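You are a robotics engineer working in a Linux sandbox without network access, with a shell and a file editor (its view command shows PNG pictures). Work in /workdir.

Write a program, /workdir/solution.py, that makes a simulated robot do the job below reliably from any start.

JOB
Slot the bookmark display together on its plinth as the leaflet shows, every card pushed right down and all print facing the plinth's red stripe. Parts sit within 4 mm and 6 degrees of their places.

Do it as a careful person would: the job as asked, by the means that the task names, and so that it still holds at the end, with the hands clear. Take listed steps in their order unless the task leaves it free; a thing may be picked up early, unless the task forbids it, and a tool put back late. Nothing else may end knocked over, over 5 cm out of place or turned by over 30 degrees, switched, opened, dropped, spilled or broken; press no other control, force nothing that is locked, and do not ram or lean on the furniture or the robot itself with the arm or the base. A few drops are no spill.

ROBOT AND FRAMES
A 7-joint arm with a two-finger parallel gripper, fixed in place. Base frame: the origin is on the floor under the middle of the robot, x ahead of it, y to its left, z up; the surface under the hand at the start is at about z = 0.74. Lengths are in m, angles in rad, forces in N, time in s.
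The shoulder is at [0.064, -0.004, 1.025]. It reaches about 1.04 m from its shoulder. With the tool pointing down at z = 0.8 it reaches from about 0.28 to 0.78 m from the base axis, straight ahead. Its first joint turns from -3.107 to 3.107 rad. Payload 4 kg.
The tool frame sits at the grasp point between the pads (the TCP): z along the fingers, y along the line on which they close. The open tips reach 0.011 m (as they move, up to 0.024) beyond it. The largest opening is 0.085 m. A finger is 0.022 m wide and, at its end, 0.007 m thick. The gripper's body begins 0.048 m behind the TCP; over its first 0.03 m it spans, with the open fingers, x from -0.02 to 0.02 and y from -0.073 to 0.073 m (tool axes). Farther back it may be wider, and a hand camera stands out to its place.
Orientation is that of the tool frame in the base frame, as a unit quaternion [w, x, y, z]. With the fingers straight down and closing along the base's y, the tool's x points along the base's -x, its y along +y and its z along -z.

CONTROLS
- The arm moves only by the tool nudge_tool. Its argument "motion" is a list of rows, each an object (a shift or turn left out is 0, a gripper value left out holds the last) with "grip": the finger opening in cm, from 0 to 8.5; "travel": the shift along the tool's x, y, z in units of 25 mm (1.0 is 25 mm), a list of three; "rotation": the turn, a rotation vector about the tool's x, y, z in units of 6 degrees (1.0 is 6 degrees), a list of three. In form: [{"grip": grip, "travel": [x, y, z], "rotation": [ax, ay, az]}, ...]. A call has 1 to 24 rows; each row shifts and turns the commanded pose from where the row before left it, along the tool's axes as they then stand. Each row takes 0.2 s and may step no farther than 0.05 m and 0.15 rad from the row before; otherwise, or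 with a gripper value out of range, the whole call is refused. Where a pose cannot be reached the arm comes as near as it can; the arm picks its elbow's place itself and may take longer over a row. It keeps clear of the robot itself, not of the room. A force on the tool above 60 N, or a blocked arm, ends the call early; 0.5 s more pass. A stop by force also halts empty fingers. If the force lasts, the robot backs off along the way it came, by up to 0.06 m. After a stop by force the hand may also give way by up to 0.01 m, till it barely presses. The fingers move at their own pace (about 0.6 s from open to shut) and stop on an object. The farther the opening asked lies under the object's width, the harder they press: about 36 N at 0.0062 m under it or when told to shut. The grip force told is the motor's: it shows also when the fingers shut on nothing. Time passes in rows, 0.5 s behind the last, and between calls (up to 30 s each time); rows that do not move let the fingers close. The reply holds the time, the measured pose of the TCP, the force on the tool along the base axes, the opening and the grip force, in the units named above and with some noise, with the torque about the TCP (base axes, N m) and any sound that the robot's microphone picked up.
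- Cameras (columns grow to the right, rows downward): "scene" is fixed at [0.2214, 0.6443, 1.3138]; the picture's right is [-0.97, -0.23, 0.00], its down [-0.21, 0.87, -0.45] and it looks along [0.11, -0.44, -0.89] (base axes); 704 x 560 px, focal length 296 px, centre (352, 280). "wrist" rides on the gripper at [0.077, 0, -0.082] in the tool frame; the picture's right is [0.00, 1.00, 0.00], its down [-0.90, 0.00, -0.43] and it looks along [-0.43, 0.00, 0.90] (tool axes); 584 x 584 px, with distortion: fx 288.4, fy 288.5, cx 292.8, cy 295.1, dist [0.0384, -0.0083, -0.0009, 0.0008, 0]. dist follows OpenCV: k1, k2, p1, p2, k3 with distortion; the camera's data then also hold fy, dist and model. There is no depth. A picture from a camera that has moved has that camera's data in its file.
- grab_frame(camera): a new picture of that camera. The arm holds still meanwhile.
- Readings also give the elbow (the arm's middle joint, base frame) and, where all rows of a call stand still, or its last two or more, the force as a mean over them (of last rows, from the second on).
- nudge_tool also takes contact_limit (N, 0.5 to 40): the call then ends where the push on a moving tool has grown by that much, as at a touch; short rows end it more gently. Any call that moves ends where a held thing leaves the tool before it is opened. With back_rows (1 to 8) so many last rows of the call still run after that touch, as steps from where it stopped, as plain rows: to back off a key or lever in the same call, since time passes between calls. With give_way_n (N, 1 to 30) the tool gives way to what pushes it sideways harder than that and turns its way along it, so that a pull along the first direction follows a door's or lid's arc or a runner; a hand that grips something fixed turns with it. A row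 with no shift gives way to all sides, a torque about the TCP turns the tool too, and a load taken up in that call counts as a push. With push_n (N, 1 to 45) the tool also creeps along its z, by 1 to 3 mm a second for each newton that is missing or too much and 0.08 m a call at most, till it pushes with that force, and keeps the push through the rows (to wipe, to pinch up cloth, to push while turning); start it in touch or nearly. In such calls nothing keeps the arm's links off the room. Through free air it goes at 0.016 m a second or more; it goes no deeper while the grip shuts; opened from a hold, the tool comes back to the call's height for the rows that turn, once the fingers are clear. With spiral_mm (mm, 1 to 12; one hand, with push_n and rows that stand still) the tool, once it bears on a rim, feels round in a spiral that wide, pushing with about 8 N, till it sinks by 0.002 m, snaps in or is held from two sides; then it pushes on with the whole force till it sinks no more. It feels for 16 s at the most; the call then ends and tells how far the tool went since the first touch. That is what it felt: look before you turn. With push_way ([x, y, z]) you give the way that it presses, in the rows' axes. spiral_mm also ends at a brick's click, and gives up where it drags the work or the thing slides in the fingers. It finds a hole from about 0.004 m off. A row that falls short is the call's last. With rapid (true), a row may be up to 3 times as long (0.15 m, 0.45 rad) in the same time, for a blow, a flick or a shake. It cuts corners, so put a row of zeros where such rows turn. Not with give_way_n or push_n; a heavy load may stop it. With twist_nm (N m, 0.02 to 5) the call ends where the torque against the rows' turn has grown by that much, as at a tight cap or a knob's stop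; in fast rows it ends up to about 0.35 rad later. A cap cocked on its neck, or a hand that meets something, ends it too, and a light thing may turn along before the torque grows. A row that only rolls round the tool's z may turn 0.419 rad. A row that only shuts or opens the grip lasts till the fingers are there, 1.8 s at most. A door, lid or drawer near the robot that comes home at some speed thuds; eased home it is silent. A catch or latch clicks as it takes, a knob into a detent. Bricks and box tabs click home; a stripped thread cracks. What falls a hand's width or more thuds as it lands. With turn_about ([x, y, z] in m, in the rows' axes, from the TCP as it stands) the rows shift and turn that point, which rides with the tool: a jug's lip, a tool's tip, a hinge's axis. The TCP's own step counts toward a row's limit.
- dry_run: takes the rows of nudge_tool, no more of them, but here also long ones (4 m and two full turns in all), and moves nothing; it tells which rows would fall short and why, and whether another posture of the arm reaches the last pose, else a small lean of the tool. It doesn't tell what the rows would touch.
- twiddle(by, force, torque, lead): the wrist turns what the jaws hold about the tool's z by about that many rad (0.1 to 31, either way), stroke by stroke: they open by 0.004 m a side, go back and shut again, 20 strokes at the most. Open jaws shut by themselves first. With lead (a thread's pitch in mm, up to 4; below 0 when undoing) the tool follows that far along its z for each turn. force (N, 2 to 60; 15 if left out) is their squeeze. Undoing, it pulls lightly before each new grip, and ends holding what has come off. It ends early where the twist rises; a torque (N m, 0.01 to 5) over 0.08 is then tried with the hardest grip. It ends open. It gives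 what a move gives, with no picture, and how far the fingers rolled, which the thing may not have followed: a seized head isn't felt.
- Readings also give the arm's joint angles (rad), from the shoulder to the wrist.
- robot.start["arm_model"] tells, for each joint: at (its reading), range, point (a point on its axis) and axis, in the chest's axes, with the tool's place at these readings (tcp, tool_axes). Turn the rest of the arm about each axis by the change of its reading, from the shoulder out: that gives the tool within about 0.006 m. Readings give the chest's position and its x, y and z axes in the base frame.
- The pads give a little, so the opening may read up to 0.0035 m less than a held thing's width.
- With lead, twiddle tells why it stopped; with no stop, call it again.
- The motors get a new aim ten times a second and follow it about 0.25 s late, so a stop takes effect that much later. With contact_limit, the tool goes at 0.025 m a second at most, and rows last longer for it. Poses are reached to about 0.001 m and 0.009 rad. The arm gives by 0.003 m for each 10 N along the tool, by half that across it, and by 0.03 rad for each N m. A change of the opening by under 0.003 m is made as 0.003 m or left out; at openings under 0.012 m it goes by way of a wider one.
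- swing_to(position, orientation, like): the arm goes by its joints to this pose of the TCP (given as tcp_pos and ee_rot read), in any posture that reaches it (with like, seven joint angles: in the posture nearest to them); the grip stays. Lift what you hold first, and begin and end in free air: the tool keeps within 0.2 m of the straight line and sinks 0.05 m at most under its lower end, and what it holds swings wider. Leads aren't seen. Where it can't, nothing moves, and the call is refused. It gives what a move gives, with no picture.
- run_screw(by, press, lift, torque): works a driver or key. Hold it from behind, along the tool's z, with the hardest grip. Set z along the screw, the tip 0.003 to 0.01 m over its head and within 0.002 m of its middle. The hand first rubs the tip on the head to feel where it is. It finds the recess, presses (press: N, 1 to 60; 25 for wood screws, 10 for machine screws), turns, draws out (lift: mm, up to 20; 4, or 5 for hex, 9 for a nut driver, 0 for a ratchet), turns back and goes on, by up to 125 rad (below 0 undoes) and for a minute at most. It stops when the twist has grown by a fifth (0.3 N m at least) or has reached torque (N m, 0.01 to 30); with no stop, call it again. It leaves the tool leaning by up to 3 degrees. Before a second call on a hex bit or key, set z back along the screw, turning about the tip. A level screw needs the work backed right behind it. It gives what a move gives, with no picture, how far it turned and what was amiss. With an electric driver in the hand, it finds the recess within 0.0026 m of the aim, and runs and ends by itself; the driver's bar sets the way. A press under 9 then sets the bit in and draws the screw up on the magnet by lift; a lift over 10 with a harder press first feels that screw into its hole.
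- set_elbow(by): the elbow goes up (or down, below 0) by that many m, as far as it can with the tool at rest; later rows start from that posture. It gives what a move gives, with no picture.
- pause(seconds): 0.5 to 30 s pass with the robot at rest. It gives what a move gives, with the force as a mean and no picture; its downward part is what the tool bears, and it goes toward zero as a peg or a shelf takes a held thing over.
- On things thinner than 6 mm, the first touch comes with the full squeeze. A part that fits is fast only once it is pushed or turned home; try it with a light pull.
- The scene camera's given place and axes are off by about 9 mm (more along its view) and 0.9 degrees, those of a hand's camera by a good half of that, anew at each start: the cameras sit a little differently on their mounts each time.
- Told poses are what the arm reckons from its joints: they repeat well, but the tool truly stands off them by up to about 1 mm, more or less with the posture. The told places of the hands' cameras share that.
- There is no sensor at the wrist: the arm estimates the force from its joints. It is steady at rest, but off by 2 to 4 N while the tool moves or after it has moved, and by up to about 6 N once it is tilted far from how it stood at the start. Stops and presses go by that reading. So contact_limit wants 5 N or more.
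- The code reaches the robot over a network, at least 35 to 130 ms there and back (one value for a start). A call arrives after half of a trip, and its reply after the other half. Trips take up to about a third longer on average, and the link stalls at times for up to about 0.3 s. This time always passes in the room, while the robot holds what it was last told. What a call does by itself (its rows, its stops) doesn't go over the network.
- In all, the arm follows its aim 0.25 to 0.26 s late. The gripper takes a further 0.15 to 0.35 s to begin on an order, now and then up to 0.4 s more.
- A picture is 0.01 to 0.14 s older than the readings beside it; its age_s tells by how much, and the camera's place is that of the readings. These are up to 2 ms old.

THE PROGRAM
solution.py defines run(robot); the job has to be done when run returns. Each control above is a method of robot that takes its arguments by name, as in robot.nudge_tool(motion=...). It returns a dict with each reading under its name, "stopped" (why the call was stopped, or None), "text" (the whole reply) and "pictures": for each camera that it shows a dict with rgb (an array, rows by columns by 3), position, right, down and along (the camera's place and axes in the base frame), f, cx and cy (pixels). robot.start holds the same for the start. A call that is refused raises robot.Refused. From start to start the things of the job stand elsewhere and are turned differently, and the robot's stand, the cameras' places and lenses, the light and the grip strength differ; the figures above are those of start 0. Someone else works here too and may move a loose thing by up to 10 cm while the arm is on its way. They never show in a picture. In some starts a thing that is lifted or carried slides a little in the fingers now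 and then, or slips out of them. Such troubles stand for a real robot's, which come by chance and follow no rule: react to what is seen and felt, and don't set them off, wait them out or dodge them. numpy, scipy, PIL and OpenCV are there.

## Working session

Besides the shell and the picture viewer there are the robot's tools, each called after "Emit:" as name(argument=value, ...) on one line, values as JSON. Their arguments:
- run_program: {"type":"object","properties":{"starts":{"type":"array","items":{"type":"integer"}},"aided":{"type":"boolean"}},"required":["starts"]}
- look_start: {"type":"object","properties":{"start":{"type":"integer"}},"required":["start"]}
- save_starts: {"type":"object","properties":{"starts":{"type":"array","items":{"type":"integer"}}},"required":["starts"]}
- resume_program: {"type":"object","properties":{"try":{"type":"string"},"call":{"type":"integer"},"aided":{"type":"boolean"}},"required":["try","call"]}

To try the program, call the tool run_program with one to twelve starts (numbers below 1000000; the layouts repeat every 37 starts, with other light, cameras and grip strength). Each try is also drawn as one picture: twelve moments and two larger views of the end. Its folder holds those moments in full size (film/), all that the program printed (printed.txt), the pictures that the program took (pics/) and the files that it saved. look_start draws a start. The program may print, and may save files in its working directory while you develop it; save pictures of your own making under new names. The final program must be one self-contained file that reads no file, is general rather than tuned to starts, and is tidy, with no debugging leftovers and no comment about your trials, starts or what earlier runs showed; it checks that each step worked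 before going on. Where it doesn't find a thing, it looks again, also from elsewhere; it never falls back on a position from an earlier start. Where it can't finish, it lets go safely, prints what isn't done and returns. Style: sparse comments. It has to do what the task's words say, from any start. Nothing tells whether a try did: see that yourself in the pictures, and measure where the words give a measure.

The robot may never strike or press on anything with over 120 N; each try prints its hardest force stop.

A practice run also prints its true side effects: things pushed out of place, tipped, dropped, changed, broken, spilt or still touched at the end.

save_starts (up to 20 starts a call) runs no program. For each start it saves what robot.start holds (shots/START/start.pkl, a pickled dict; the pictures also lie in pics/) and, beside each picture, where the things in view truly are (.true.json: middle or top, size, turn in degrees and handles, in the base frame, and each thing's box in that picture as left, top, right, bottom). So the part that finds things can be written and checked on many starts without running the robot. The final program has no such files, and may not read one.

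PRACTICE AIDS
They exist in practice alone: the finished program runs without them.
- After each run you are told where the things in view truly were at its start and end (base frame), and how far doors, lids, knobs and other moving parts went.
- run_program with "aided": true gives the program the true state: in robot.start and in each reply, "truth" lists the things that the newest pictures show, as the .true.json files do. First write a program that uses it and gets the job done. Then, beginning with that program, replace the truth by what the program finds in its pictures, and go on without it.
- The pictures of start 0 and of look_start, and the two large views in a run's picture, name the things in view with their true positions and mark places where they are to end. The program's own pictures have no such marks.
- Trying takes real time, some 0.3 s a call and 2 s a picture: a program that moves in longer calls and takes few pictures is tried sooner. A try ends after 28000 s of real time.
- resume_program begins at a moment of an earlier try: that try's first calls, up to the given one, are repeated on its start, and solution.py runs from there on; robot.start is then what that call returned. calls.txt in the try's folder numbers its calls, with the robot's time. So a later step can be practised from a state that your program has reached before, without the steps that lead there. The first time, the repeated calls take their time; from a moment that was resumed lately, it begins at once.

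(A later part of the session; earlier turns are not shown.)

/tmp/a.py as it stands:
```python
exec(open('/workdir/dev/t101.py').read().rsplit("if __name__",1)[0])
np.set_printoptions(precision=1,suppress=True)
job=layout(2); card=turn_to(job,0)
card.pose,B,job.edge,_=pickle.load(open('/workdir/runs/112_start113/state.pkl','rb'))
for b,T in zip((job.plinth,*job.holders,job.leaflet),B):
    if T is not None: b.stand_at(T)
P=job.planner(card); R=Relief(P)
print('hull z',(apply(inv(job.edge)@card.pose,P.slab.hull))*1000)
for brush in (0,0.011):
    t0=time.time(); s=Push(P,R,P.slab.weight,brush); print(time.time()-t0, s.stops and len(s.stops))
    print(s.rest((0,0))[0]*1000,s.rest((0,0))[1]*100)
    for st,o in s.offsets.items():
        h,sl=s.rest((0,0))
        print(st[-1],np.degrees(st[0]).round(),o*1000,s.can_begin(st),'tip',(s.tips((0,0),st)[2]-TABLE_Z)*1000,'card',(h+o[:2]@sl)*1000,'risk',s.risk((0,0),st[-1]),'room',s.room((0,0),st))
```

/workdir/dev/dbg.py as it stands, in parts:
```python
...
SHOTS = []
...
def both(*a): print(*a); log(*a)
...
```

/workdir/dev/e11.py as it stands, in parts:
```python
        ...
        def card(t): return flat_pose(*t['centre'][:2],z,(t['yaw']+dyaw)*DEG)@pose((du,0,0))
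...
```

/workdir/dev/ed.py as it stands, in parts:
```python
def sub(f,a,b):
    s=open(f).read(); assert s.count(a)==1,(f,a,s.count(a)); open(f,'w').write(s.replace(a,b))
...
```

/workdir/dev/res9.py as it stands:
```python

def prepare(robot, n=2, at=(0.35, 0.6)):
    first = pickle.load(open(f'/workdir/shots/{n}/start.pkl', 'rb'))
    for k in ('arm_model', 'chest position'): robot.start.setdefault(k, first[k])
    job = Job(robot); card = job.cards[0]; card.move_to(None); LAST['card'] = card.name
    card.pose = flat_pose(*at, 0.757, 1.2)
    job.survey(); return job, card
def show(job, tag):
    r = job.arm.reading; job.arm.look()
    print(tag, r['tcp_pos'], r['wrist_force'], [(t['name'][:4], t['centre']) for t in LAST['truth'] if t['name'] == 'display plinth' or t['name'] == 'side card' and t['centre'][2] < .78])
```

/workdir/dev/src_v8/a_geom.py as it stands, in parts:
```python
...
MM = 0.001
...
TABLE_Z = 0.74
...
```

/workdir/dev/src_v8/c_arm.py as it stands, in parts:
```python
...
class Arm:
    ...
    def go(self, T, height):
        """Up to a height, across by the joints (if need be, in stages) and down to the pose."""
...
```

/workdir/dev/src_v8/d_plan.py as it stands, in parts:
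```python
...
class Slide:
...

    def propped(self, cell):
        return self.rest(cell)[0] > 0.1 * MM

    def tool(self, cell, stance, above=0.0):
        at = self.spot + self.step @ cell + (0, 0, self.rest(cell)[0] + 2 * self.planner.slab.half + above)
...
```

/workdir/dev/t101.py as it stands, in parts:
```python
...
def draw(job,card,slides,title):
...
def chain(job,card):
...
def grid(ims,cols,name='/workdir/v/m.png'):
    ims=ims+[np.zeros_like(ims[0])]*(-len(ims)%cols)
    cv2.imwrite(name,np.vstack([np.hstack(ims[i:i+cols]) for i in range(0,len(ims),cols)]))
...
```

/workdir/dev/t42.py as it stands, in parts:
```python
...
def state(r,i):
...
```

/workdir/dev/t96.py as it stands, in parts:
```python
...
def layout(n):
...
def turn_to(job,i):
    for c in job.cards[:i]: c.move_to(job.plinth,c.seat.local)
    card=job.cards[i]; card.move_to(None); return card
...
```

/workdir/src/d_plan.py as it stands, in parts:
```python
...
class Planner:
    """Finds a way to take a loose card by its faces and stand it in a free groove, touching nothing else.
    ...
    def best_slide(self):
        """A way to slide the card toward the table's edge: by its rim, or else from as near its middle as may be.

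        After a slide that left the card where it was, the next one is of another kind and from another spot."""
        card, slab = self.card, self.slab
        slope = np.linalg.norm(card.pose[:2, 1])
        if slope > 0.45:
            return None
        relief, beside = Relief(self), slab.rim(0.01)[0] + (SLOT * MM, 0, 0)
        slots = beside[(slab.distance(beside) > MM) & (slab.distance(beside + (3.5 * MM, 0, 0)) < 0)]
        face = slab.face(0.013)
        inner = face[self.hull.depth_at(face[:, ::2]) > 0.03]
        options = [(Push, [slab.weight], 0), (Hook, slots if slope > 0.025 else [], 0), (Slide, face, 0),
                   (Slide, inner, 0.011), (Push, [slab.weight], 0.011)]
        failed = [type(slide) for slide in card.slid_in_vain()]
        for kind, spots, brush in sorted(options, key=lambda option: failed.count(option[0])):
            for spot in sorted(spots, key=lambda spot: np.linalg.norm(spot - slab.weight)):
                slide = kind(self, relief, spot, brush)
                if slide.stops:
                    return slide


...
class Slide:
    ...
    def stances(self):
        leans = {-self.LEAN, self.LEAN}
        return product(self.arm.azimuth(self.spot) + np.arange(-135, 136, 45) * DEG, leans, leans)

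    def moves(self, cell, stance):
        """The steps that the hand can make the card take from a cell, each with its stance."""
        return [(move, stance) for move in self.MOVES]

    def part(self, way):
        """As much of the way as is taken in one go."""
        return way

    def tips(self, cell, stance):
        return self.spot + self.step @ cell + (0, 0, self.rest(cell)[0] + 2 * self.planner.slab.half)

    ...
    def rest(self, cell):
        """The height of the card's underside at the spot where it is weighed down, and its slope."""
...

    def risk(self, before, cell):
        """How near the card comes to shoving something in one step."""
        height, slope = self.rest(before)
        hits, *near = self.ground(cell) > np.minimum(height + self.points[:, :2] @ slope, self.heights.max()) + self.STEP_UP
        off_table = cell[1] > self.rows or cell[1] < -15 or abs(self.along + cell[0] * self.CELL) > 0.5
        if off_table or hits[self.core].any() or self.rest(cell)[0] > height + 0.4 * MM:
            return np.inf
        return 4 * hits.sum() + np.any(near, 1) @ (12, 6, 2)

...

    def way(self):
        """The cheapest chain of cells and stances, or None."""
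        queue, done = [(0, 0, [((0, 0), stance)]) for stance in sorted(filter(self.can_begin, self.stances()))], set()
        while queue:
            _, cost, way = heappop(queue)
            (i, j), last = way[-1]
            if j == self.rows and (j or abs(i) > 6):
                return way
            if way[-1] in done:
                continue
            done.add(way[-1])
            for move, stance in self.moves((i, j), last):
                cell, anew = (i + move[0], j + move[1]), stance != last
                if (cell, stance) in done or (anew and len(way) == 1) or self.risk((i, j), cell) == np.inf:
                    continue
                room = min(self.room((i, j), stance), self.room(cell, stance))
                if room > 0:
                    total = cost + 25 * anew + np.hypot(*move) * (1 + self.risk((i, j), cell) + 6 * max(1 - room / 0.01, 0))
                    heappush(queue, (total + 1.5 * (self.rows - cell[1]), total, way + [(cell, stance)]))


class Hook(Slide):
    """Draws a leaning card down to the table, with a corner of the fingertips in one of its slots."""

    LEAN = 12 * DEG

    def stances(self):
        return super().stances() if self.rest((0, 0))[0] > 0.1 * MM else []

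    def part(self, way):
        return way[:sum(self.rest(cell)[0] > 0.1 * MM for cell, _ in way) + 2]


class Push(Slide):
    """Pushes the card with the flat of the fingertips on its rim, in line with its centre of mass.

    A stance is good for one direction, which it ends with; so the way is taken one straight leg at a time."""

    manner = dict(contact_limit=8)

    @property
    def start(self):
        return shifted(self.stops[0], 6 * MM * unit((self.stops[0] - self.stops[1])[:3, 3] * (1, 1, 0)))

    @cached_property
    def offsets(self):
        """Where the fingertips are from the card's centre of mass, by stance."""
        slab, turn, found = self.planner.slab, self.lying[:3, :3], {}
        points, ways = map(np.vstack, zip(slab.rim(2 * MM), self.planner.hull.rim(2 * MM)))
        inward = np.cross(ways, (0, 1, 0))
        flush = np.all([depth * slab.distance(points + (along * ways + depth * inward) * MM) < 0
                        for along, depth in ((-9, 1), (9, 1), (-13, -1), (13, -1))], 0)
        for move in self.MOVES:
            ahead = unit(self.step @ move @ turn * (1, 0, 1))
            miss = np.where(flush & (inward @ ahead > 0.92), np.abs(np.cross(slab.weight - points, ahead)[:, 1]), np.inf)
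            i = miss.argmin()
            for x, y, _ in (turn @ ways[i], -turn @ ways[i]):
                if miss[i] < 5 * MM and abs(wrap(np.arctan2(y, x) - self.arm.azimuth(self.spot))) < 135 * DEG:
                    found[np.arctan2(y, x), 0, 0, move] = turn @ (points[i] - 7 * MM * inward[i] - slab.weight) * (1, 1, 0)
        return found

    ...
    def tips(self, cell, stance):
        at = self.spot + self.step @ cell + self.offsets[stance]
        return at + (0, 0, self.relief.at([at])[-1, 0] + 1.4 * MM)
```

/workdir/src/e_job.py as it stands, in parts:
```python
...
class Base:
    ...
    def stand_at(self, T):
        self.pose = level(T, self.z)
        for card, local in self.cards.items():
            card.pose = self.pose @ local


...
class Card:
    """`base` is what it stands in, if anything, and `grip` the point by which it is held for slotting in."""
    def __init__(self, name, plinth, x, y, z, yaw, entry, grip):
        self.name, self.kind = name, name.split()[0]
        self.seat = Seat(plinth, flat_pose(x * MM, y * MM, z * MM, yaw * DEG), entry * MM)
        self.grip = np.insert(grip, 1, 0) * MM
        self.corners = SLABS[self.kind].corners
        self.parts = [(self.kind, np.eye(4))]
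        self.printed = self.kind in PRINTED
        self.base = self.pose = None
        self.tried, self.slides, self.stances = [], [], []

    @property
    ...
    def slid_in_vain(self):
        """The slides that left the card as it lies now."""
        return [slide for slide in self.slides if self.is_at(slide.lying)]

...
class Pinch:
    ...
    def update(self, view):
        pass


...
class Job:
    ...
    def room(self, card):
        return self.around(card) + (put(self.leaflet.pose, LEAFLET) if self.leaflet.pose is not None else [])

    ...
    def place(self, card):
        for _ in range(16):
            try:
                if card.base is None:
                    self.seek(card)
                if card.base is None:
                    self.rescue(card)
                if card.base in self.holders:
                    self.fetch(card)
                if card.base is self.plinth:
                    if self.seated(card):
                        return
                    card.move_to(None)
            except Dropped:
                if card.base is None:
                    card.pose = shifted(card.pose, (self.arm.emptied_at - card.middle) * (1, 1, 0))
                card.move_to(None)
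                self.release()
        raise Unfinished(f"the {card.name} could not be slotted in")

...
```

View /workdir/v/m.png

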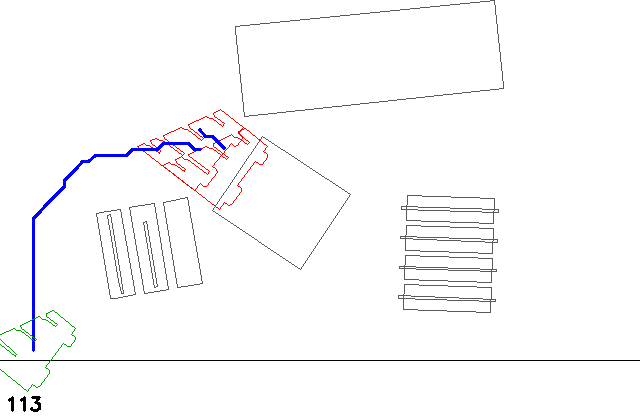

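```bash
cd /workdir && cat dev/ed.py && cat > /tmp/e.py <<'EOF'
exec(open('/workdir/dev/ed.py').read())
sub(P,'''        """A way to slide the card toward the table's edge: by its rim, or else from as near its middle as may be.

        After a slide that left the card where it was, the next one is of another kind and from another spot."""''',
'''        """A way to slide the card toward the table's edge, from as near its middle as may be.

        After a slide that left the card where it was, the next one is of another kind and from another spot."""''')
sub(P,'''        options = [(Push, [slab.weight], 0), (Hook, slots if slope > 0.025 else [], 0), (Slide, face, 0),
                   (Slide, inner, 0.011), (Push, [slab.weight], 0.011)]
        failed = [type(slide) for slide in card.slid_in_vain()]
''','''        options = [(Hook, slots if slope > 0.025 else [], 0), (Slide, face, 0), (Slide, inner, 0.011),
                   (Push, [slab.weight], 0), (Push, [slab.weight], 0.011)]
        card.failed_slides.update(card.slid_in_vain())
        failed = [type(slide) for slide in card.failed_slides]
''')
sub(J,'''        self.tried, self.slides, self.stances = [], [], []
''','''        self.tried, self.stances, self.slides, self.failed_slides = [], [], [], set()
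''')
sub(P,'''    def part(self, way):
        """As much of the way as is taken in one go."""''','''    def ends_at(self, cell):
        return cell[1] == self.rows and (self.rows or abs(cell[0]) > 6)

    def part(self, way):
        """As much of the way as is taken in one go."""''')
sub(P,'''            if j == self.rows and (j or abs(i) > 6):
''','''            if self.ends_at((i, j)):
''')
sub(P,'''    def risk(self, before, cell):''','''    def propped(self, cell):
        return self.rest(cell)[0] > 0.1 * MM

    def risk(self, before, cell):''')
sub(P,"if self.rest((0, 0))[0] > 0.1 * MM else []","if self.propped((0, 0)) else []")
sub(P,"sum(self.rest(cell)[0] > 0.1 * MM for cell, _ in way)","sum(self.propped(cell) for cell, _ in way)")
sub(P,'''    manner = dict(contact_limit=8)
''','''    MOVES = [move for move in product(range(-2, 3), repeat=2) if np.gcd(*move) == 1]
    manner = dict(contact_limit=8)
''')
sub(P,"miss[i] < 5 * MM","miss[i] < 7 * MM")
sub(P,'''    def part(self, way):
        return list(takewhile''','''    def ends_at(self, cell):
        return super().ends_at(cell) or self.propped((0, 0)) and not self.propped(cell)

    def part(self, way):
        return list(takewhile''')
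EOF
python3 /tmp/e.py && python3 /tmp/a.py
cat > dev/t102.py <<'EOF'
exec(open('/workdir/dev/t101.py').read().rsplit("if __name__",1)[0])
def force(card):
    card.failed_slides={object.__new__(k) for k in (Slide,Hook,Slide,Hook)}
if __name__=='__main__':
    job=layout(2); card=turn_to(job,0)
    card.pose,B,job.edge,_=pickle.load(open('/workdir/runs/112_start113/state.pkl','rb'))
    for b,T in zip((job.plinth,*job.holders,job.leaflet),B):
        if T is not None: b.stand_at(T)
    force(card)
    out,ts=chain(job,card); print([(type(s).__name__,len(s.stops)) for s in out],ts)
    grid([draw(job,card,out,'113')],1)
EOF
python3 dev/t102.py
```

```text
def sub(f,a,b):
    s=open(f).read(); assert s.count(a)==1,(f,a,s.count(a)); open(f,'w').write(s.replace(a,b))
G,V,A,F,H,P,J=('/workdir/src/'+n+'.py' for n in ('a_geom','b_view','c_arm','d_find','d_hunt','d_plan','e_job'))
hull z [[ -84.3  345.    15.2]
 [ -84.8  326.5   16.4]
 [-143.2  250.3   16.3]
 [-162.2  243.5   15. ]
 [-253.6  313.7    1.6]
 [-232.6  323.     2.9]
 [-211.8  332.3    4.2]
 [-142.6  363.1    8.5]
 [-120.5  372.9    9.9]]
0.15108251571655273 3
9.147036222818729 [  1.7 -11.2]
(-2, -1) -172.0 [ 15.2 -41.2   0. ] True tip 13.399999588727951 card 14.012170109770887 risk 2 room 0.011399999588727928
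(-2, -1) 8.0 [ 15.2 -41.2   0. ] True tip 13.399999588727951 card 14.012170109770887 risk 2 room 0.011399999588727928
(-1, 1) 98.0 [82.1  1.8  0. ] True tip 13.399999588727951 card 10.317804690797516 risk 20 room 0.011633587118424469
(-1, 2) 98.0 [62.3 12.8 -0. ] True tip 1.39999995008111 card 8.756034141292556 risk inf room 0.012399999950081095
(0, -1) 155.0 [-42.9 -52.7   0. ] True tip 13.399999588727951 card 14.335403994508818 risk 2 room 0.011399999588727928
(0, -1) -25.0 [-42.9 -52.7   0. ] True tip 13.399999588727951 card 14.335403994508818 risk 2 room 0.011399999588727928
(1, -2) 98.0 [-58.4 -18.9   0. ] True tip 13.399999588727951 card 10.285224388050972 risk 20 room 0.014565522494829744
(1, -1) 98.0 [-60.7  -1.2  -0. ] True tip 25.39999969303608 card 8.26024115639255 risk 2 room 0.018343657087508836
(1, 1) -21.0 [ 3.  53.7 -0. ] True tip 1.39999995008111 card 3.178261375131379 risk inf room 0.012399999950081095
(1, 1) 159.0 [ 3.  53.7 -0. ] True tip 1.39999995008111 card 3.178261375131379 risk inf room 0.012399999950081095
(1, 2) -21.0 [16.3 48.6 -0. ] True tip 1.39999995008111 card 3.9754305535193946 risk inf room 0.012399999950081095
(1, 2) 159.0 [16.3 48.6 -0. ] True tip 1.39999995008111 card 3.9754305535193946 risk inf room 0.012399999950081095
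0.1297447681427002 2
8.555536880387226 [  1.9 -14. ]
(-2, -1) -172.0 [ 15.2 -41.2   0. ] True tip 13.399999588727951 card 14.605952100214013 risk 2 room 0.011399999588727928
(-2, -1) 8.0 [ 15.2 -41.2   0. ] True tip 13.399999588727951 card 14.605952100214013 risk 2 room 0.011399999588727928
(-1, 1) 98.0 [82.1  1.8  0. ] True tip 13.399999588727951 card 9.859520676853894 risk 20 room 0.011633587118424469
(-1, 2) 98.0 [62.3 12.8 -0. ] True tip 1.39999995008111 card 7.946213887902273 risk 36 room 0.012399999950081095
(0, -1) 155.0 [-42.9 -52.7   0. ] True tip 13.399999588727951 card 15.1225331273998 risk 2 room 0.011399999588727928
(0, -1) -25.0 [-42.9 -52.7   0. ] True tip 13.399999588727951 card 15.1225331273998 risk 2 room 0.011399999588727928
(1, -2) 98.0 [-58.4 -18.9   0. ] True tip 13.399999588727951 card 10.09103506072553 risk 20 room 0.014565522494829744
(1, -1) 98.0 [-60.7  -1.2  -0. ] True tip 25.39999969303608 card 7.565024115331516 risk 2 room 0.018343657087508836
(1, 1) -21.0 [ 3.  53.7 -0. ] True tip 1.39999995008111 card 1.0907242678529918 risk inf room 0.012399999950081095
(1, 1) 159.0 [ 3.  53.7 -0. ] True tip 1.39999995008111 card 1.0907242678529918 risk inf room 0.012399999950081095
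(1, 2) -21.0 [16.3 48.6 -0. ] True tip 1.39999995008111 card 2.0610089929838007 risk inf room 0.012399999950081095
(1, 2) 159.0 [16.3 48.6 -0. ] True tip 1.39999995008111 card 2.0610089929838007 risk inf room 0.012399999950081095
[('Push', 3), ('Push', 10), ('Push', 2), ('Push', 14), ('Push', 8)] [1, 26, 34, 8, 2]
```

View /workdir/v/m.png

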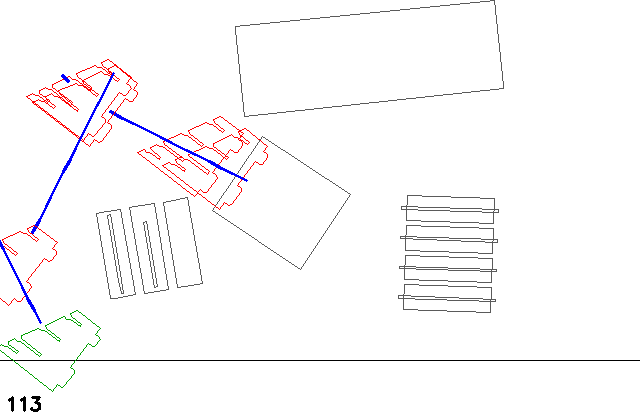

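```bash
cd /workdir && cat > /tmp/e.py <<'EOF'
exec(open('/workdir/dev/ed.py').read())
s=open(P).read()
a=s.index('    def way(self):'); b=s.index('class Hook(Slide):')
s=s[:a]+'''    def way(self):
        """The cheapest chain of cells and stances, or None."""
        queue, done = [(0, 0, [((0, 0), stance)]) for stance in sorted(filter(self.can_begin, self.stances()))], set()
        while queue:
            outlook, cost, way = heappop(queue)
            here, stance = way[-1]
            if self.ends_at(here):
                return way
            if way[-1] in done:
                continue
            done.add(way[-1])
            for other in self.next_stances() if any(here) else []:
                heappush(queue, (outlook + 25, cost + 25, way + [(here, other)]))
            for move in self.moves(here, stance):
                cell = here[0] + move[0], here[1] + min(move[1], max(self.rows - here[1], 1))
                if self.risk(here, cell) < np.inf and (room := min(self.room(here, stance), self.room(cell, stance))) > 0:
                    total = cost + np.hypot(*move) * (1 + self.risk(here, cell) + 6 * max(1 - room / 0.01, 0))
                    heappush(queue, (total + 1.5 * (self.rows - cell[1]), total, way + [(cell, stance)]))


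'''+s[b:]
open(P,'w').write(s)
sub(P,'''    def moves(self, cell, stance):
        """The steps that the hand can make the card take from a cell, each with its stance."""
        return [(move, stance) for move in self.MOVES]
''','''    def next_stances(self):
        return []

    def moves(self, cell, stance):
        """The steps that the hand can make the card take."""
        return self.MOVES
''')
sub(P,'''    def moves(self, cell, stance):
        height, slope = self.rest(cell)
        return [(other[-1], other) for other, offset in self.offsets.items()
                if self.tips(cell, other)[2] - TABLE_Z < height + offset[:2] @ slope + 2.5 * MM]
''','''    next_stances = stances

    def moves(self, cell, stance):
        height, slope = self.rest(cell)
        rim = TABLE_Z + height + self.offsets[stance][:2] @ slope
        return stance[-1:] if self.tips(cell, stance)[2] < rim + 2.5 * MM else []
''')
EOF
python3 /tmp/e.py && python3 dev/t102.py
cat > /tmp/r.py <<'EOF'

def run(robot):
    job, card = prepare(robot)
    try: job.place(card); print('placed')
    except Unfinished as why: print('Not done:', why)
    finally: pickle.dump(SHOTS, open('shots.pkl', 'wb'))
EOF
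cat >> dev/dbg.py <<'EOF'
_bs = Planner.best_slide
def bs(self):
    t0 = _time.time(); s = _bs(self)
    both('  slide plan', s and (type(s).__name__, len(s.stops), s.manner), f'{_time.time() - t0:.0f}s', self.card.middle * 1000); return s
Planner.best_slide = bs
EOF
cp /tmp/r.py dev/res10.py; ./mk dev/res9.py dev/res10.py
```

```text
[('Push', 3), ('Push', 7), ('Push', 19), ('Push', 11)] [1, 7, 4, 2]
```

Emit:
resume_program(try="111_start113", call=42, aided=true)

```text
start 113: the program ran to its end; ended at 1202 s after 367 calls; force stops 0; side effects: none; picture: runs/113_start113/film.png
truly, at the start (base frame, m): display plinth middle [0.381, 0.47, 0.746], turned 102.0 degrees; yellow tier card middle [0.461, 0.172, 0.781], turned -47.0 degrees; orange tier card middle [0.496, 0.205, 0.793], turned -47.0 degrees; red tier card middle [0.531, 0.238, 0.804], turned -47.0 degrees; header card middle [0.566, 0.27, 0.818], turned -47.0 degrees; side card middle [0.222, 0.537, 0.809], turned -35.0 degrees; side card middle [0.133, 0.6, 0.809], turned -35.0 degrees; divider card middle [0.172, 0.56, 0.813], turned -35.0 degrees; grooved card holder middle [0.178, 0.568, 0.753], turned 55.0 degrees
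truly, at the end (base frame, m): display plinth middle [0.381, 0.47, 0.746], turned 102.0 degrees; yellow tier card middle [0.461, 0.172, 0.781], turned -47.0 degrees; orange tier card middle [0.496, 0.205, 0.793], turned -47.0 degrees; red tier card middle [0.531, 0.238, 0.804], turned -47.0 degrees; header card middle [0.566, 0.27, 0.818], turned -47.0 degrees; side card middle [0.368, 0.531, 0.804], turned 102.0 degrees; side card middle [0.133, 0.602, 0.809], turned -35.0 degrees; divider card middle [0.174, 0.563, 0.813], turned -35.0 degrees; bookmark display leaflet middle [0.661, 0.555, 0.873], turned -39.0 degrees; grooved card holder middle [0.513, 0.221, 0.753], turned -47.0 degrees; grooved card holder middle [0.18, 0.572, 0.753], turned 55.0 degrees
  plan none 2s
  slide plan ('Hook', 5, {'push_n': 10}) 19s [359.  593.7 748.9]
  slide side card 1 calls 37-45 42s base None 
  plan none 3s
  slide plan ('Hook', 5, {'push_n': 10}) 18s [360.8 599.8 748. ]
  slide side card 1 calls 60-68 50s base None 
  plan none 3s
  slide plan ('Slide', 53, {'push_n': 10}) 6s [359.7 601.  748.2]
  slide side card 1 calls 83-91 51s base None 
  plan none 3s
  slide plan ('Push', 2, {'contact_limit': 8}) 2s [359.6 601.9 748.3]
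  slide side card 1 calls 106-114 41s base None 
  plan none 3s
  slide plan ('Slide', 53, {'push_n': 10}) 6s [356.1 617.5 740.9]
  slide side card 1 calls 129-171 96s base None 
  plan cost 3.5 open 0.032 pitch -42 at [59.9 10.1 19.1] 23s
  stop ['rescue', 'place'] None call 192
  plan cost 3.5 open 0.032 pitch -42 at [59.9 10.1 19.1] 13s
  stop ['rescue', 'place'] None call 212
  plan cost 3.1 open 0.026 pitch -33 at [ 38.8   8.5 -10.4] 8s
  stand side card 1 calls 239-251 28s base None 
  plan cost 0.3 open 0.013 pitch 0 at [58.8  0.  19.4] 12s
  stand side card 1 calls 276-288 22s base None 
  plan cost 0.5 open 0.013 pitch 0 at [59.3  0.  65.3] 6s
  stand side card 1 calls 313-323 21s base None 
placed
```

```bash
cd /workdir && grep -n -E "STOP|refused|plan|seek|swing like" runs/113_start113/log.txt | grep -n -E -B3 "STOP|refused" | cut -c1-330 | sed -n 1,90p
```

```text
118-288:[72] crossview<wide_views<seek t=653.3 call=186
119-301:  seek side card 1 calls 171-186 40s base None true[-0.2  0.2 -0.2] yaw -43.4 tilt 91/90
120-303:  plan cost 3.5 open 0.032 pitch -42 at [59.9 10.1 19.1] 23s
121:304:  refused swing_to ['rescue', 'place'] it found no way there; nothing moved
--
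123-307:    swing like [1.2, 0.71, -0.38, 1.12, 0.26, 1.7, 2.16] got [1.23, 0.68, -0.32, 0.99, 0.22, 1.85, 2.21]
124-308:    swing like [1.46, 0.8, -0.58, 1.07, 0.65, 1.81, 2.31] got [1.52, 0.75, -0.47, 0.96, 0.59, 1.9, 2.41]
125-309:    swing like [1.72, 0.88, -0.77, 1.02, 1.04, 1.92, 2.46] got [1.74, 0.85, -0.75, 0.96, 1.03, 1.96, 2.51]
126:310:  refused swing_to ['rescue', 'place'] it found no way there; nothing moved
127:312:    nudge_tool 12 None tcp [-0.1089, 0.5443, 1.0408] F [-1.4, 1.5, 0.0] o 0.032 STOP None ['joint angles: [1.92, 0.941, -0.874, 0.929, 1.29, 2.002, 2.583]', "out of reach, approached as far as the arm can: row 4 (row 4: the arm would meet the robot's body; short by 0.017 m and 0.052 rad)"]
--
142-328:[79] crossview<wide_views<seek t=725.4 call=206
143-341:  seek side card 1 calls 192-206 32s base None true[-0.3  0.2  0.1] yaw -43.5 tilt 91/90
144-343:  plan cost 3.5 open 0.032 pitch -42 at [59.9 10.1 19.1] 13s
145:344:  refused swing_to ['rescue', 'place'] it found no way there; nothing moved
--
147-347:    swing like [1.22, 0.7, -0.32, 1.12, 0.22, 1.69, 0.91] got [1.23, 0.68, -0.32, 0.98, 0.22, 1.84, 0.93]
148-348:    swing like [1.48, 0.78, -0.5, 1.07, 0.6, 1.78, 0.43] got [1.56, 0.74, -0.36, 0.94, 0.52, 1.88, 0.55]
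149-349:    swing like [1.74, 0.85, -0.68, 1.01, 0.97, 1.88, -0.04] got [1.77, 0.83, -0.64, 0.95, 0.95, 1.92, 0.02]
150:350:  refused swing_to ['rescue', 'place'] it found no way there; nothing moved
151:352:    nudge_tool 13 None tcp [-0.0946, 0.5432, 1.0409] F [-2.6, 0.6, -0.3] o 0.032 STOP None ['joint angles: [1.953, 0.826, -0.583, 0.977, 1.028, 1.831, -0.276]', "out of reach, approached as far as the arm can: row 4 (row 4: the arm would meet the robot's body; short by 0.012 m and 0.035 rad)"]
--
166-368:[86] crossview<wide_views<seek t=797.8 call=226
167-381:  seek side card 1 calls 212-226 32s base None true[-0.3  0.5 -0.1] yaw -43.4 tilt 91/90
168-383:  plan cost 3.1 open 0.026 pitch -33 at [ 38.8   8.5 -10.4] 8s
169:384:  refused swing_to ['rescue', 'place'] it found no way there; nothing moved
--
171-387:    swing like [0.94, 0.45, -0.4, 1.62, 0.37, 1.24, 0.9] got [1.03, 0.37, -0.28, 1.46, 0.29, 1.44, 1.02]
172-388:    swing like [1.07, 0.4, -0.62, 1.81, 0.82, 1.11, 0.43] got [1.04, 0.32, -0.65, 1.68, 0.73, 1.25, 0.57]
173-389:    swing like [1.2, 0.34, -0.84, 2.01, 1.27, 0.98, -0.05] got [1.18, 0.28, -0.84, 1.96, 1.18, 0.99, 0.06]
174:390:  refused swing_to ['rescue', 'place'] it found no way there; nothing moved
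175-395:    swing like [1.1, 0.77, -0.5, 0.65, 0.28, 1.9, 2.67] got [1.09, 0.79, -0.53, 0.64, 0.3, 1.9, 2.66]
176:399:    nudge_tool 11 6 tcp [0.2193, 0.5311, 0.8683] F [-2.8, -1.2, 2.2] o 0.004 STOP stopped in row 5: the force on the tool changed by as much as was asked; the commanded pos 
177:401:    nudge_tool 6 6 tcp [0.2181, 0.5307, 0.8528] F [-1.9, -1.8, -0.2] o 0.004 STOP stopped in row 3: the force on the tool changed by as much as was asked; the commanded pos 
--
194-437:  plan cost 0.3 open 0.013 pitch 0 at [58.8  0.  19.4] 12s
195-438:    swing like [0.93, 0.11, -0.75, 2.13, 1.22, 0.6, 1.49] got [0.94, 0.14, -0.75, 2.11, 1.25, 0.61, 1.47]
196-442:    swing like [1.15, 0.89, -0.45, 0.4, 0.29, 2.01, 2.74] got [1.15, 0.9, -0.48, 0.4, 0.32, 2.0, 2.73]
197:446:    nudge_tool 11 6 tcp [0.2374, 0.5555, 0.898] F [-2.3, -1.5, 0.9] o 0.004 STOP stopped in row 4: the force on the tool changed by as much as was asked; the commanded pos 
198:448:    nudge_tool 8 6 tcp [0.2374, 0.5569, 0.8776] F [-1.5, -1.8, 2.0] o 0.004 STOP stopped in row 4: the force on the tool changed by as much as was asked; the commanded pos 
--
215-484:  plan cost 0.5 open 0.013 pitch 0 at [59.3  0.  65.3] 6s
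216-485:    swing like [1.16, 0.24, -0.35, 1.76, 0.5, 0.77, -0.84] got [1.17, 0.25, -0.34, 1.74, 0.51, 0.77, -0.83]
217-489:    swing like [1.08, 0.17, -0.47, 1.82, 0.73, 0.69, 2.1] got [1.03, 0.19, -0.53, 1.8, 0.75, 0.7, 2.09]
218:493:    nudge_tool 11 6 tcp [0.2047, 0.5111, 0.8503] F [-3.6, 0.4, 0.8] o 0.004 STOP stopped in row 8: the force on the tool changed by as much as was asked; the commanded pos 
```

```bash
cd /workdir && sed -i 's/for _ in range(16):/for _ in range(20):/' src/e_job.py && cat > /tmp/salt.py <<'EOF'

SALT, CHOICE = 311, [0,0,1,1,2,3,5,6]
_card0 = Card.__init__
def card_init(self, *a):
    _card0(self, *a); self.failed_slides = {object.__new__(k) for k in (Slide, Hook)}
Card.__init__ = card_init
EOF
./mk /tmp/salt.py dev/inject.py
```

```text
(no output)
```

Emit:
run_program(starts=[1,5,9,14,19,23,28,33], aided=true)

```text
start 1: the program ran to its end; ended at 295 s after 122 calls; force stops 0; side effects: none; picture: runs/114_start1/film.png
truly, at the start (base frame, m): display plinth middle [0.34, 0.463, 0.746], turned -25.0 degrees; yellow tier card middle [0.431, 0.254, 0.781], turned -50.0 degrees; orange tier card middle [0.467, 0.285, 0.793], turned -50.0 degrees; red tier card middle [0.504, 0.316, 0.804], turned -50.0 degrees; header card middle [0.54, 0.347, 0.818], turned -50.0 degrees; side card middle [0.173, 0.546, 0.809], turned -48.0 degrees; side card middle [0.099, 0.627, 0.809], turned -48.0 degrees; divider card middle [0.128, 0.58, 0.813], turned -48.0 degrees; grooved card holder middle [0.486, 0.301, 0.753], turned -50.0 degrees; bookmark display leaflet middle [0.532, 0.61, 0.873], turned -54.0 degrees; grooved card holder middle [0.136, 0.587, 0.753], turned 42.0 degrees
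truly, at the end (base frame, m): display plinth middle [0.34, 0.463, 0.746], turned -25.0 degrees; yellow tier card middle [0.431, 0.254, 0.781], turned -50.0 degrees; orange tier card middle [0.467, 0.285, 0.793], turned -50.0 degrees; red tier card middle [0.504, 0.316, 0.804], turned -50.0 degrees; header card middle [0.54, 0.347, 0.818], turned -50.0 degrees; side card middle [0.396, 0.437, 0.804], turned -25.0 degrees; side card middle [0.1, 0.628, 0.809], turned -49.0 degrees; divider card middle [0.13, 0.581, 0.813], turned -49.0 degrees; bookmark display leaflet middle [0.532, 0.61, 0.873], turned -54.0 degrees; grooved card holder middle [0.137, 0.587, 0.753], turned 41.0 degrees; grooved card holder middle [0.486, 0.301, 0.753], turned -50.0 degrees
DROP side card 1 ['watch', 'sight', 'insert'] t 99.9 [0.3864, 0.4498, 0.9511] call 38
  plan cost 0.1 open 0.013 pitch 0 at [ 1.9  0.  75.8] 9s
  stand side card 1 calls 65-81 36s base 1 
  no lift side card 1 call 96
Not done: (test ends here) recovered. Still to slot in: side card 1, side card 2, yellow tier, orange tier, red tier, divider, header.
t 295.0 calls 121

start 5: the program ran to its end; ended at 558 s after 263 calls; force stops 0; side effects: none; picture: runs/114_start5/film.png
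truly, at the start (base frame, m): display plinth middle [0.461, 0.4, 0.746], turned -154.0 degrees; yellow tier card middle [0.613, 0.186, 0.781], turned -15.0 degrees; orange tier card middle [0.625, 0.232, 0.793], turned -15.0 degrees; red tier card middle [0.637, 0.279, 0.804], turned -15.0 degrees; header card middle [0.65, 0.325, 0.818], turned -15.0 degrees; side card middle [0.319, 0.482, 0.809], turned -68.0 degrees; side card middle [0.278, 0.584, 0.809], turned -68.0 degrees; divider card middle [0.289, 0.529, 0.813], turned -68.0 degrees; grooved card holder middle [0.631, 0.256, 0.753], turned -15.0 degrees; grooved card holder middle [0.298, 0.533, 0.753], turned 22.0 degrees; bookmark display leaflet middle [0.678, 0.592, 0.873], turned -55.0 degrees
truly, at the end (base frame, m): display plinth middle [0.461, 0.4, 0.746], turned -154.0 degrees; yellow tier card middle [0.441, 0.443, 0.787], turned -154.0 degrees; orange tier card middle [0.457, 0.408, 0.799], turned -154.0 degrees; red tier card middle [0.474, 0.374, 0.81], turned -154.0 degrees; header card middle [0.483, 0.356, 0.88], turned -154.0 degrees; side card middle [0.406, 0.373, 0.804], turned -154.0 degrees; side card middle [0.517, 0.427, 0.804], turned -154.0 degrees; divider card middle [0.457, 0.409, 0.819], turned -154.0 degrees; grooved card holder middle [0.304, 0.534, 0.753], turned 22.0 degrees; bookmark display leaflet middle [0.678, 0.592, 0.873], turned -55.0 degrees; grooved card holder middle [0.631, 0.256, 0.753], turned -15.0 degrees
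DROP header ['carry', 'fetch', 'place'] t 385.6 [0.6393, 0.3276, 1.0268] call 183
  stop ['release', 'place', 'place_once'] None call 185
  plan cost 4.7 open 0.038 pitch -52 at [ 67.6  10.2 125.6] 5s
  stand header calls 209-223 21s base 1 
  no lift header call 237
Not done: (test ends here) recovered. Still to slot in: header.
t 558.2 calls 262

start 9: the program ran to its end; ended at 418 s after 166 calls; force stops 0; side effects: none; picture: runs/114_start9/film.png
truly, at the start (base frame, m): display plinth middle [0.312, 0.345, 0.746], turned 61.0 degrees; yellow tier card middle [0.475, 0.216, 0.781], turned -42.0 degrees; orange tier card middle [0.507, 0.252, 0.793], turned -42.0 degrees; red tier card middle [0.538, 0.287, 0.804], turned -42.0 degrees; header card middle [0.57, 0.323, 0.818], turned -42.0 degrees; side card middle [0.25, 0.563, 0.809], turned -18.0 degrees; side card middle [0.146, 0.598, 0.809], turned -18.0 degrees; divider card middle [0.195, 0.571, 0.813], turned -18.0 degrees; grooved card holder middle [0.523, 0.269, 0.753], turned -42.0 degrees; bookmark display leaflet middle [0.562, 0.561, 0.873], turned -49.0 degrees
truly, at the end (base frame, m): display plinth middle [0.312, 0.344, 0.746], turned 60.0 degrees; yellow tier card middle [0.353, 0.32, 0.787], turned 60.0 degrees; orange tier card middle [0.508, 0.248, 0.793], turned -41.0 degrees; red tier card middle [0.539, 0.286, 0.804], turned -41.0 degrees; header card middle [0.571, 0.322, 0.818], turned -41.0 degrees; side card middle [0.342, 0.398, 0.804], turned 60.0 degrees; side card middle [0.281, 0.29, 0.804], turned 60.0 degrees; divider card middle [0.193, 0.571, 0.813], turned -19.0 degrees; grooved card holder middle [0.523, 0.267, 0.753], turned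 -41.0 degrees; bookmark display leaflet middle [0.562, 0.561, 0.873], turned -49.0 degrees
DROP yellow tier ['carry', 'fetch', 'place'] t 189.6 [0.3919, 0.295, 0.9728] call 85
  plan cost 3.8 open 0.015 pitch 24 at [87.4 -7.3 18.7] 14s
  stand yellow tier calls 112-126 24s base None 
Not done: (test ends here) recovered. Still to slot in: yellow tier, orange tier, red tier, divider, header.
t 418.4 calls 165

start 14: the program ran to its end; ended at 538 s after 200 calls; force stops 0; side effects: none; picture: runs/114_start14/film.png
truly, at the start (base frame, m): display plinth middle [0.42, 0.407, 0.746], turned -123.0 degrees; yellow tier card middle [0.647, 0.118, 0.781], turned -16.0 degrees; orange tier card middle [0.66, 0.164, 0.793], turned -16.0 degrees; red tier card middle [0.673, 0.21, 0.804], turned -16.0 degrees; header card middle [0.686, 0.257, 0.818], turned -16.0 degrees; side card middle [0.329, 0.499, 0.809], turned -43.0 degrees; side card middle [0.248, 0.574, 0.809], turned -43.0 degrees; divider card middle [0.282, 0.529, 0.813], turned -43.0 degrees; grooved card holder middle [0.666, 0.187, 0.753], turned -16.0 degrees; grooved card holder middle [0.289, 0.537, 0.753], turned 47.0 degrees
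truly, at the end (base frame, m): display plinth middle [0.42, 0.408, 0.746], turned -124.0 degrees; yellow tier card middle [0.38, 0.435, 0.787], turned -124.0 degrees; orange tier card middle [0.412, 0.413, 0.799], turned -124.0 degrees; red tier card middle [0.444, 0.392, 0.81], turned -124.0 degrees; header card middle [0.687, 0.257, 0.818], turned -16.0 degrees; side card middle [0.385, 0.357, 0.804], turned -124.0 degrees; side card middle [0.454, 0.46, 0.804], turned -124.0 degrees; divider card middle [0.415, 0.435, 0.917], turned -124.0 degrees; bookmark display leaflet middle [0.638, 0.637, 0.873], turned -49.0 degrees; grooved card holder middle [0.667, 0.189, 0.753], turned -16.0 degrees; grooved card holder middle [0.289, 0.536, 0.753], turned 46.0 degrees
DROP divider ['carry', 'fetch', 'place'] t 318.0 [0.439, 0.4204, 1.0306] call 159
Not done: the divider fell and was not found. Still to slot in: divider, header.
t 538.0 calls 200

start 19: the program ran to its end; ended at 341 s after 119 calls; force stops 0; side effects: none; picture: runs/114_start19/film.png
truly, at the start (base frame, m): display plinth middle [0.293, 0.464, 0.746], turned -131.0 degrees; yellow tier card middle [0.469, 0.339, 0.781], turned -35.0 degrees; orange tier card middle [0.497, 0.378, 0.793], turned -35.0 degrees; red tier card middle [0.524, 0.418, 0.804], turned -35.0 degrees; header card middle [0.551, 0.457, 0.818], turned -35.0 degrees; side card middle [0.273, 0.655, 0.809], turned -51.0 degrees; side card middle [0.204, 0.741, 0.809], turned -51.0 degrees; divider card middle [0.23, 0.692, 0.813], turned -51.0 degrees
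truly, at the end (base frame, m): display plinth middle [0.293, 0.464, 0.746], turned -131.0 degrees; yellow tier card middle [0.469, 0.339, 0.781], turned -35.0 degrees; orange tier card middle [0.497, 0.378, 0.793], turned -35.0 degrees; red tier card middle [0.524, 0.418, 0.804], turned -35.0 degrees; header card middle [0.551, 0.457, 0.818], turned -35.0 degrees; side card middle [0.253, 0.417, 0.804], turned -131.0 degrees; side card middle [0.205, 0.744, 0.809], turned -51.0 degrees; divider card middle [0.233, 0.695, 0.813], turned -51.0 degrees; grooved card holder middle [0.51, 0.398, 0.753], turned -35.0 degrees; grooved card holder middle [0.24, 0.701, 0.753], turned 39.0 degrees
DROP side card 1 ['carry', 'fetch', 'place'] t 97.5 [0.2808, 0.6265, 0.9984] call 36
  stop ['release', 'place', 'place_once'] None call 38
  plan cost 5.6 open 0.02 pitch -33 at [-70.5  10.6  29.7] 14s
  stand side card 1 calls 63-79 34s base None 
Not done: (test ends here) recovered. Still to slot in: side card 1, side card 2, yellow tier, orange tier, red tier, divider, header.
t 340.6 calls 118

start 23: the program ran to its end; ended at 423 s after 157 calls; force stops 0; side effects: none; picture: runs/114_start23/film.png
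truly, at the start (base frame, m): display plinth middle [0.39, 0.496, 0.746], turned -43.0 degrees; yellow tier card middle [0.449, 0.224, 0.781], turned -67.0 degrees; orange tier card middle [0.494, 0.243, 0.793], turned -67.0 degrees; red tier card middle [0.538, 0.262, 0.804], turned -67.0 degrees; header card middle [0.582, 0.281, 0.818], turned -67.0 degrees; side card middle [0.268, 0.558, 0.809], turned -43.0 degrees; side card middle [0.188, 0.633, 0.809], turned -43.0 degrees; divider card middle [0.222, 0.588, 0.813], turned -43.0 degrees; grooved card holder middle [0.516, 0.252, 0.753], turned -67.0 degrees
truly, at the end (base frame, m): display plinth middle [0.389, 0.495, 0.746], turned -42.0 degrees; yellow tier card middle [0.449, 0.224, 0.781], turned -67.0 degrees; orange tier card middle [0.494, 0.243, 0.793], turned -67.0 degrees; red tier card middle [0.538, 0.262, 0.804], turned -67.0 degrees; header card middle [0.582, 0.281, 0.818], turned -67.0 degrees; side card middle [0.435, 0.454, 0.804], turned -42.0 degrees; side card middle [0.343, 0.537, 0.804], turned -42.0 degrees; divider card middle [0.223, 0.588, 0.813], turned -44.0 degrees; bookmark display leaflet middle [0.496, 0.661, 0.873], turned -44.0 degrees; grooved card holder middle [0.229, 0.595, 0.753], turned 46.0 degrees; grooved card holder middle [0.516, 0.252, 0.753], turned -67.0 degrees
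DROP side card 2 ['carry', 'fetch', 'place'] t 133.1 [0.3355, 0.5588, 0.9986] call 61
  plan none 7s
  slide plan ('Hook', 20, {'push_n': 4}) 7s [394.5 499.1 753.6]
  slide side card 2 calls 83-95 48s base None 
  plan cost 8.5 open 0.02 pitch -42 at [-63.5  14.6  56.1] 8s
  stand side card 2 calls 120-132 22s base 1 
Not done: (test ends here) recovered. Still to slot in: side card 2, yellow tier, orange tier, red tier, divider, header.
t 423.3 calls 157

start 28: the program ran to its end; ended at 2112 s after 594 calls; force stops 0; side effects: none; picture: runs/114_start28/film.png
truly, at the start (base frame, m): display plinth middle [0.332, 0.386, 0.746], turned -33.0 degrees; yellow tier card middle [0.454, 0.165, 0.781], turned -53.0 degrees; orange tier card middle [0.492, 0.195, 0.793], turned -53.0 degrees; red tier card middle [0.531, 0.224, 0.804], turned -53.0 degrees; header card middle [0.569, 0.253, 0.818], turned -53.0 degrees; side card middle [0.242, 0.555, 0.809], turned -52.0 degrees; side card middle [0.175, 0.642, 0.809], turned -52.0 degrees; divider card middle [0.2, 0.592, 0.813], turned -52.0 degrees; grooved card holder middle [0.208, 0.598, 0.753], turned 38.0 degrees
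truly, at the end (base frame, m): display plinth middle [0.33, 0.385, 0.746], turned -33.0 degrees; yellow tier card middle [0.454, 0.165, 0.781], turned -53.0 degrees; orange tier card middle [0.492, 0.195, 0.793], turned -53.0 degrees; red tier card middle [0.531, 0.224, 0.804], turned -53.0 degrees; header card middle [0.569, 0.253, 0.818], turned -53.0 degrees; side card middle [0.084, 0.646, 0.742], turned 169.0 degrees; side card middle [0.163, 0.645, 0.809], turned -48.0 degrees; divider card middle [0.192, 0.598, 0.813], turned -48.0 degrees; grooved card holder middle [0.199, 0.604, 0.753], turned 42.0 degrees
side card 1 calls 76-90 57s base None 
  plan none 4s
  slide plan ('Push', 2, {'contact_limit': 8}) 2s [474.3 441.8 748.2]
  slide side card 1 calls 105-113 46s base None 
  plan none 3s
  slide plan ('Push', 2, {'contact_limit': 8}) 2s [471.3 453.5 742.6]
  slide side card 1 calls 134-142 40s base None 
  plan none 3s
  slide plan ('Push', 3, {'contact_limit': 8}) 26s [468.4 466.  741.9]
  slide side card 1 calls 157-165 48s base None 
  plan none 3s
  slide plan ('Push', 3, {'contact_limit': 8}) 35s [453.8 507.5 741.8]
  slide side card 1 calls 186-194 41s base None 
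  plan none 2s
  slide plan ('Push', 3, {'contact_limit': 8}) 31s [441.1 493.5 742. ]
  slide side card 1 calls 209-217 48s base None 
  plan none 3s
  slide plan ('Push', 3, {'contact_limit': 8}) 40s [427.6 535.4 741.7]
  slide side card 1 calls 232-240 50s base None 
  plan none 2s
  slide plan ('Push', 13, {'contact_limit': 8}) 28s [414.8 521.1 742. ]
  slide side card 1 calls 255-265 53s base None 
  plan none 2s
  slide plan ('Push', 5, {'contact_limit': 8}) 43s [383.8 608.8 742.2]
  slide side card 1 calls 286-294 45s base None 
  plan none 2s
  slide plan ('Push', 2, {'contact_limit': 8}) 73s [360.1 672.1 741.8]
  slide side card 1 calls 315-323 44s base None 
  plan none 3s
  slide plan ('Push', 19, {'contact_limit': 8}) 65s [371.2 669.  741.1]
  slide side card 1 calls 344-362 58s base None 
  plan none 3s
  slide plan ('Push', 3, {'contact_limit': 8}) 113s [260.5 805.3 739.3]
  slide side card 1 calls 377-385 48s base None 
  plan none 2s
  slide plan ('Push', 5, {'contact_limit': 8}) 57s [273.3 794.5 741.7]
  slide side card 1 calls 406-416 45s base None 
  plan none 2s
  slide plan ('Push', 7, {'contact_limit': 8}) 5s [246.5 765.2 740.6]
  slide side card 1 calls 431-441 50s base None 
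  plan none 3s
  slide plan ('Push', 2, {'contact_limit': 8}) 53s [215.7 811.3 741.4]
  slide side card 1 calls 470-478 45s base None 
  plan none 2s
  slide plan ('Push', 3, {'contact_limit': 8}) 24s [233.2 803.9 739.7]
  slide side card 1 calls 507-515 42s base None 
  plan none 2s
  slide plan ('Push', 4, {'contact_limit': 8}) 5s [218.2 789.7 739.8]
  slide side card 1 calls 534-542 46s base None 
  plan none 3s
  slide plan ('Push', 37, {'contact_limit': 8}) 7s [202.7 811.2 740.7]
  slide side card 1 calls 561-581 59s base None 
Not done: the side card 1 could not be slotted in. Still to slot in: side card 1, side card 2, yellow tier, orange tier, red tier, divider, header.
t 2112.1 calls 582

start 33: the program ran to its end; ended at 367 s after 135 calls; force stops 0; side effects: none; picture: runs/114_start33/film.png
truly, at the start (base frame, m): display plinth middle [0.395, 0.381, 0.746], turned -31.0 degrees; yellow tier card middle [0.529, 0.188, 0.781], turned -36.0 degrees; orange tier card middle [0.557, 0.227, 0.793], turned -36.0 degrees; red tier card middle [0.585, 0.266, 0.804], turned -36.0 degrees; header card middle [0.613, 0.305, 0.818], turned -36.0 degrees; side card middle [0.227, 0.508, 0.809], turned -74.0 degrees; side card middle [0.197, 0.614, 0.809], turned -74.0 degrees; divider card middle [0.202, 0.559, 0.813], turned -74.0 degrees; grooved card holder middle [0.571, 0.246, 0.753], turned -36.0 degrees
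truly, at the end (base frame, m): display plinth middle [0.395, 0.381, 0.746], turned -31.0 degrees; yellow tier card middle [0.529, 0.188, 0.781], turned -36.0 degrees; orange tier card middle [0.557, 0.227, 0.793], turned -36.0 degrees; red tier card middle [0.585, 0.266, 0.804], turned -36.0 degrees; header card middle [0.613, 0.305, 0.818], turned -36.0 degrees; side card middle [0.448, 0.35, 0.804], turned -31.0 degrees; side card middle [0.342, 0.413, 0.804], turned -30.0 degrees; divider card middle [0.204, 0.559, 0.813], turned -73.0 degrees; grooved card holder middle [0.213, 0.562, 0.753], turned 17.0 degrees; bookmark display leaflet middle [0.621, 0.587, 0.873], turned -44.0 degrees
DROP side card 2 ['carry', 'fetch', 'place'] t 147.2 [0.2984, 0.4942, 0.9978] call 61
  plan cost 9.6 open 0.025 pitch -52 at [-38.8  17.   64.6] 4s
  stand side card 2 calls 93-109 36s base 1 
Not done: (test ends here) recovered. Still to slot in: side card 2, yellow tier, orange tier, red tier, divider, header.
t 366.5 calls 134
```

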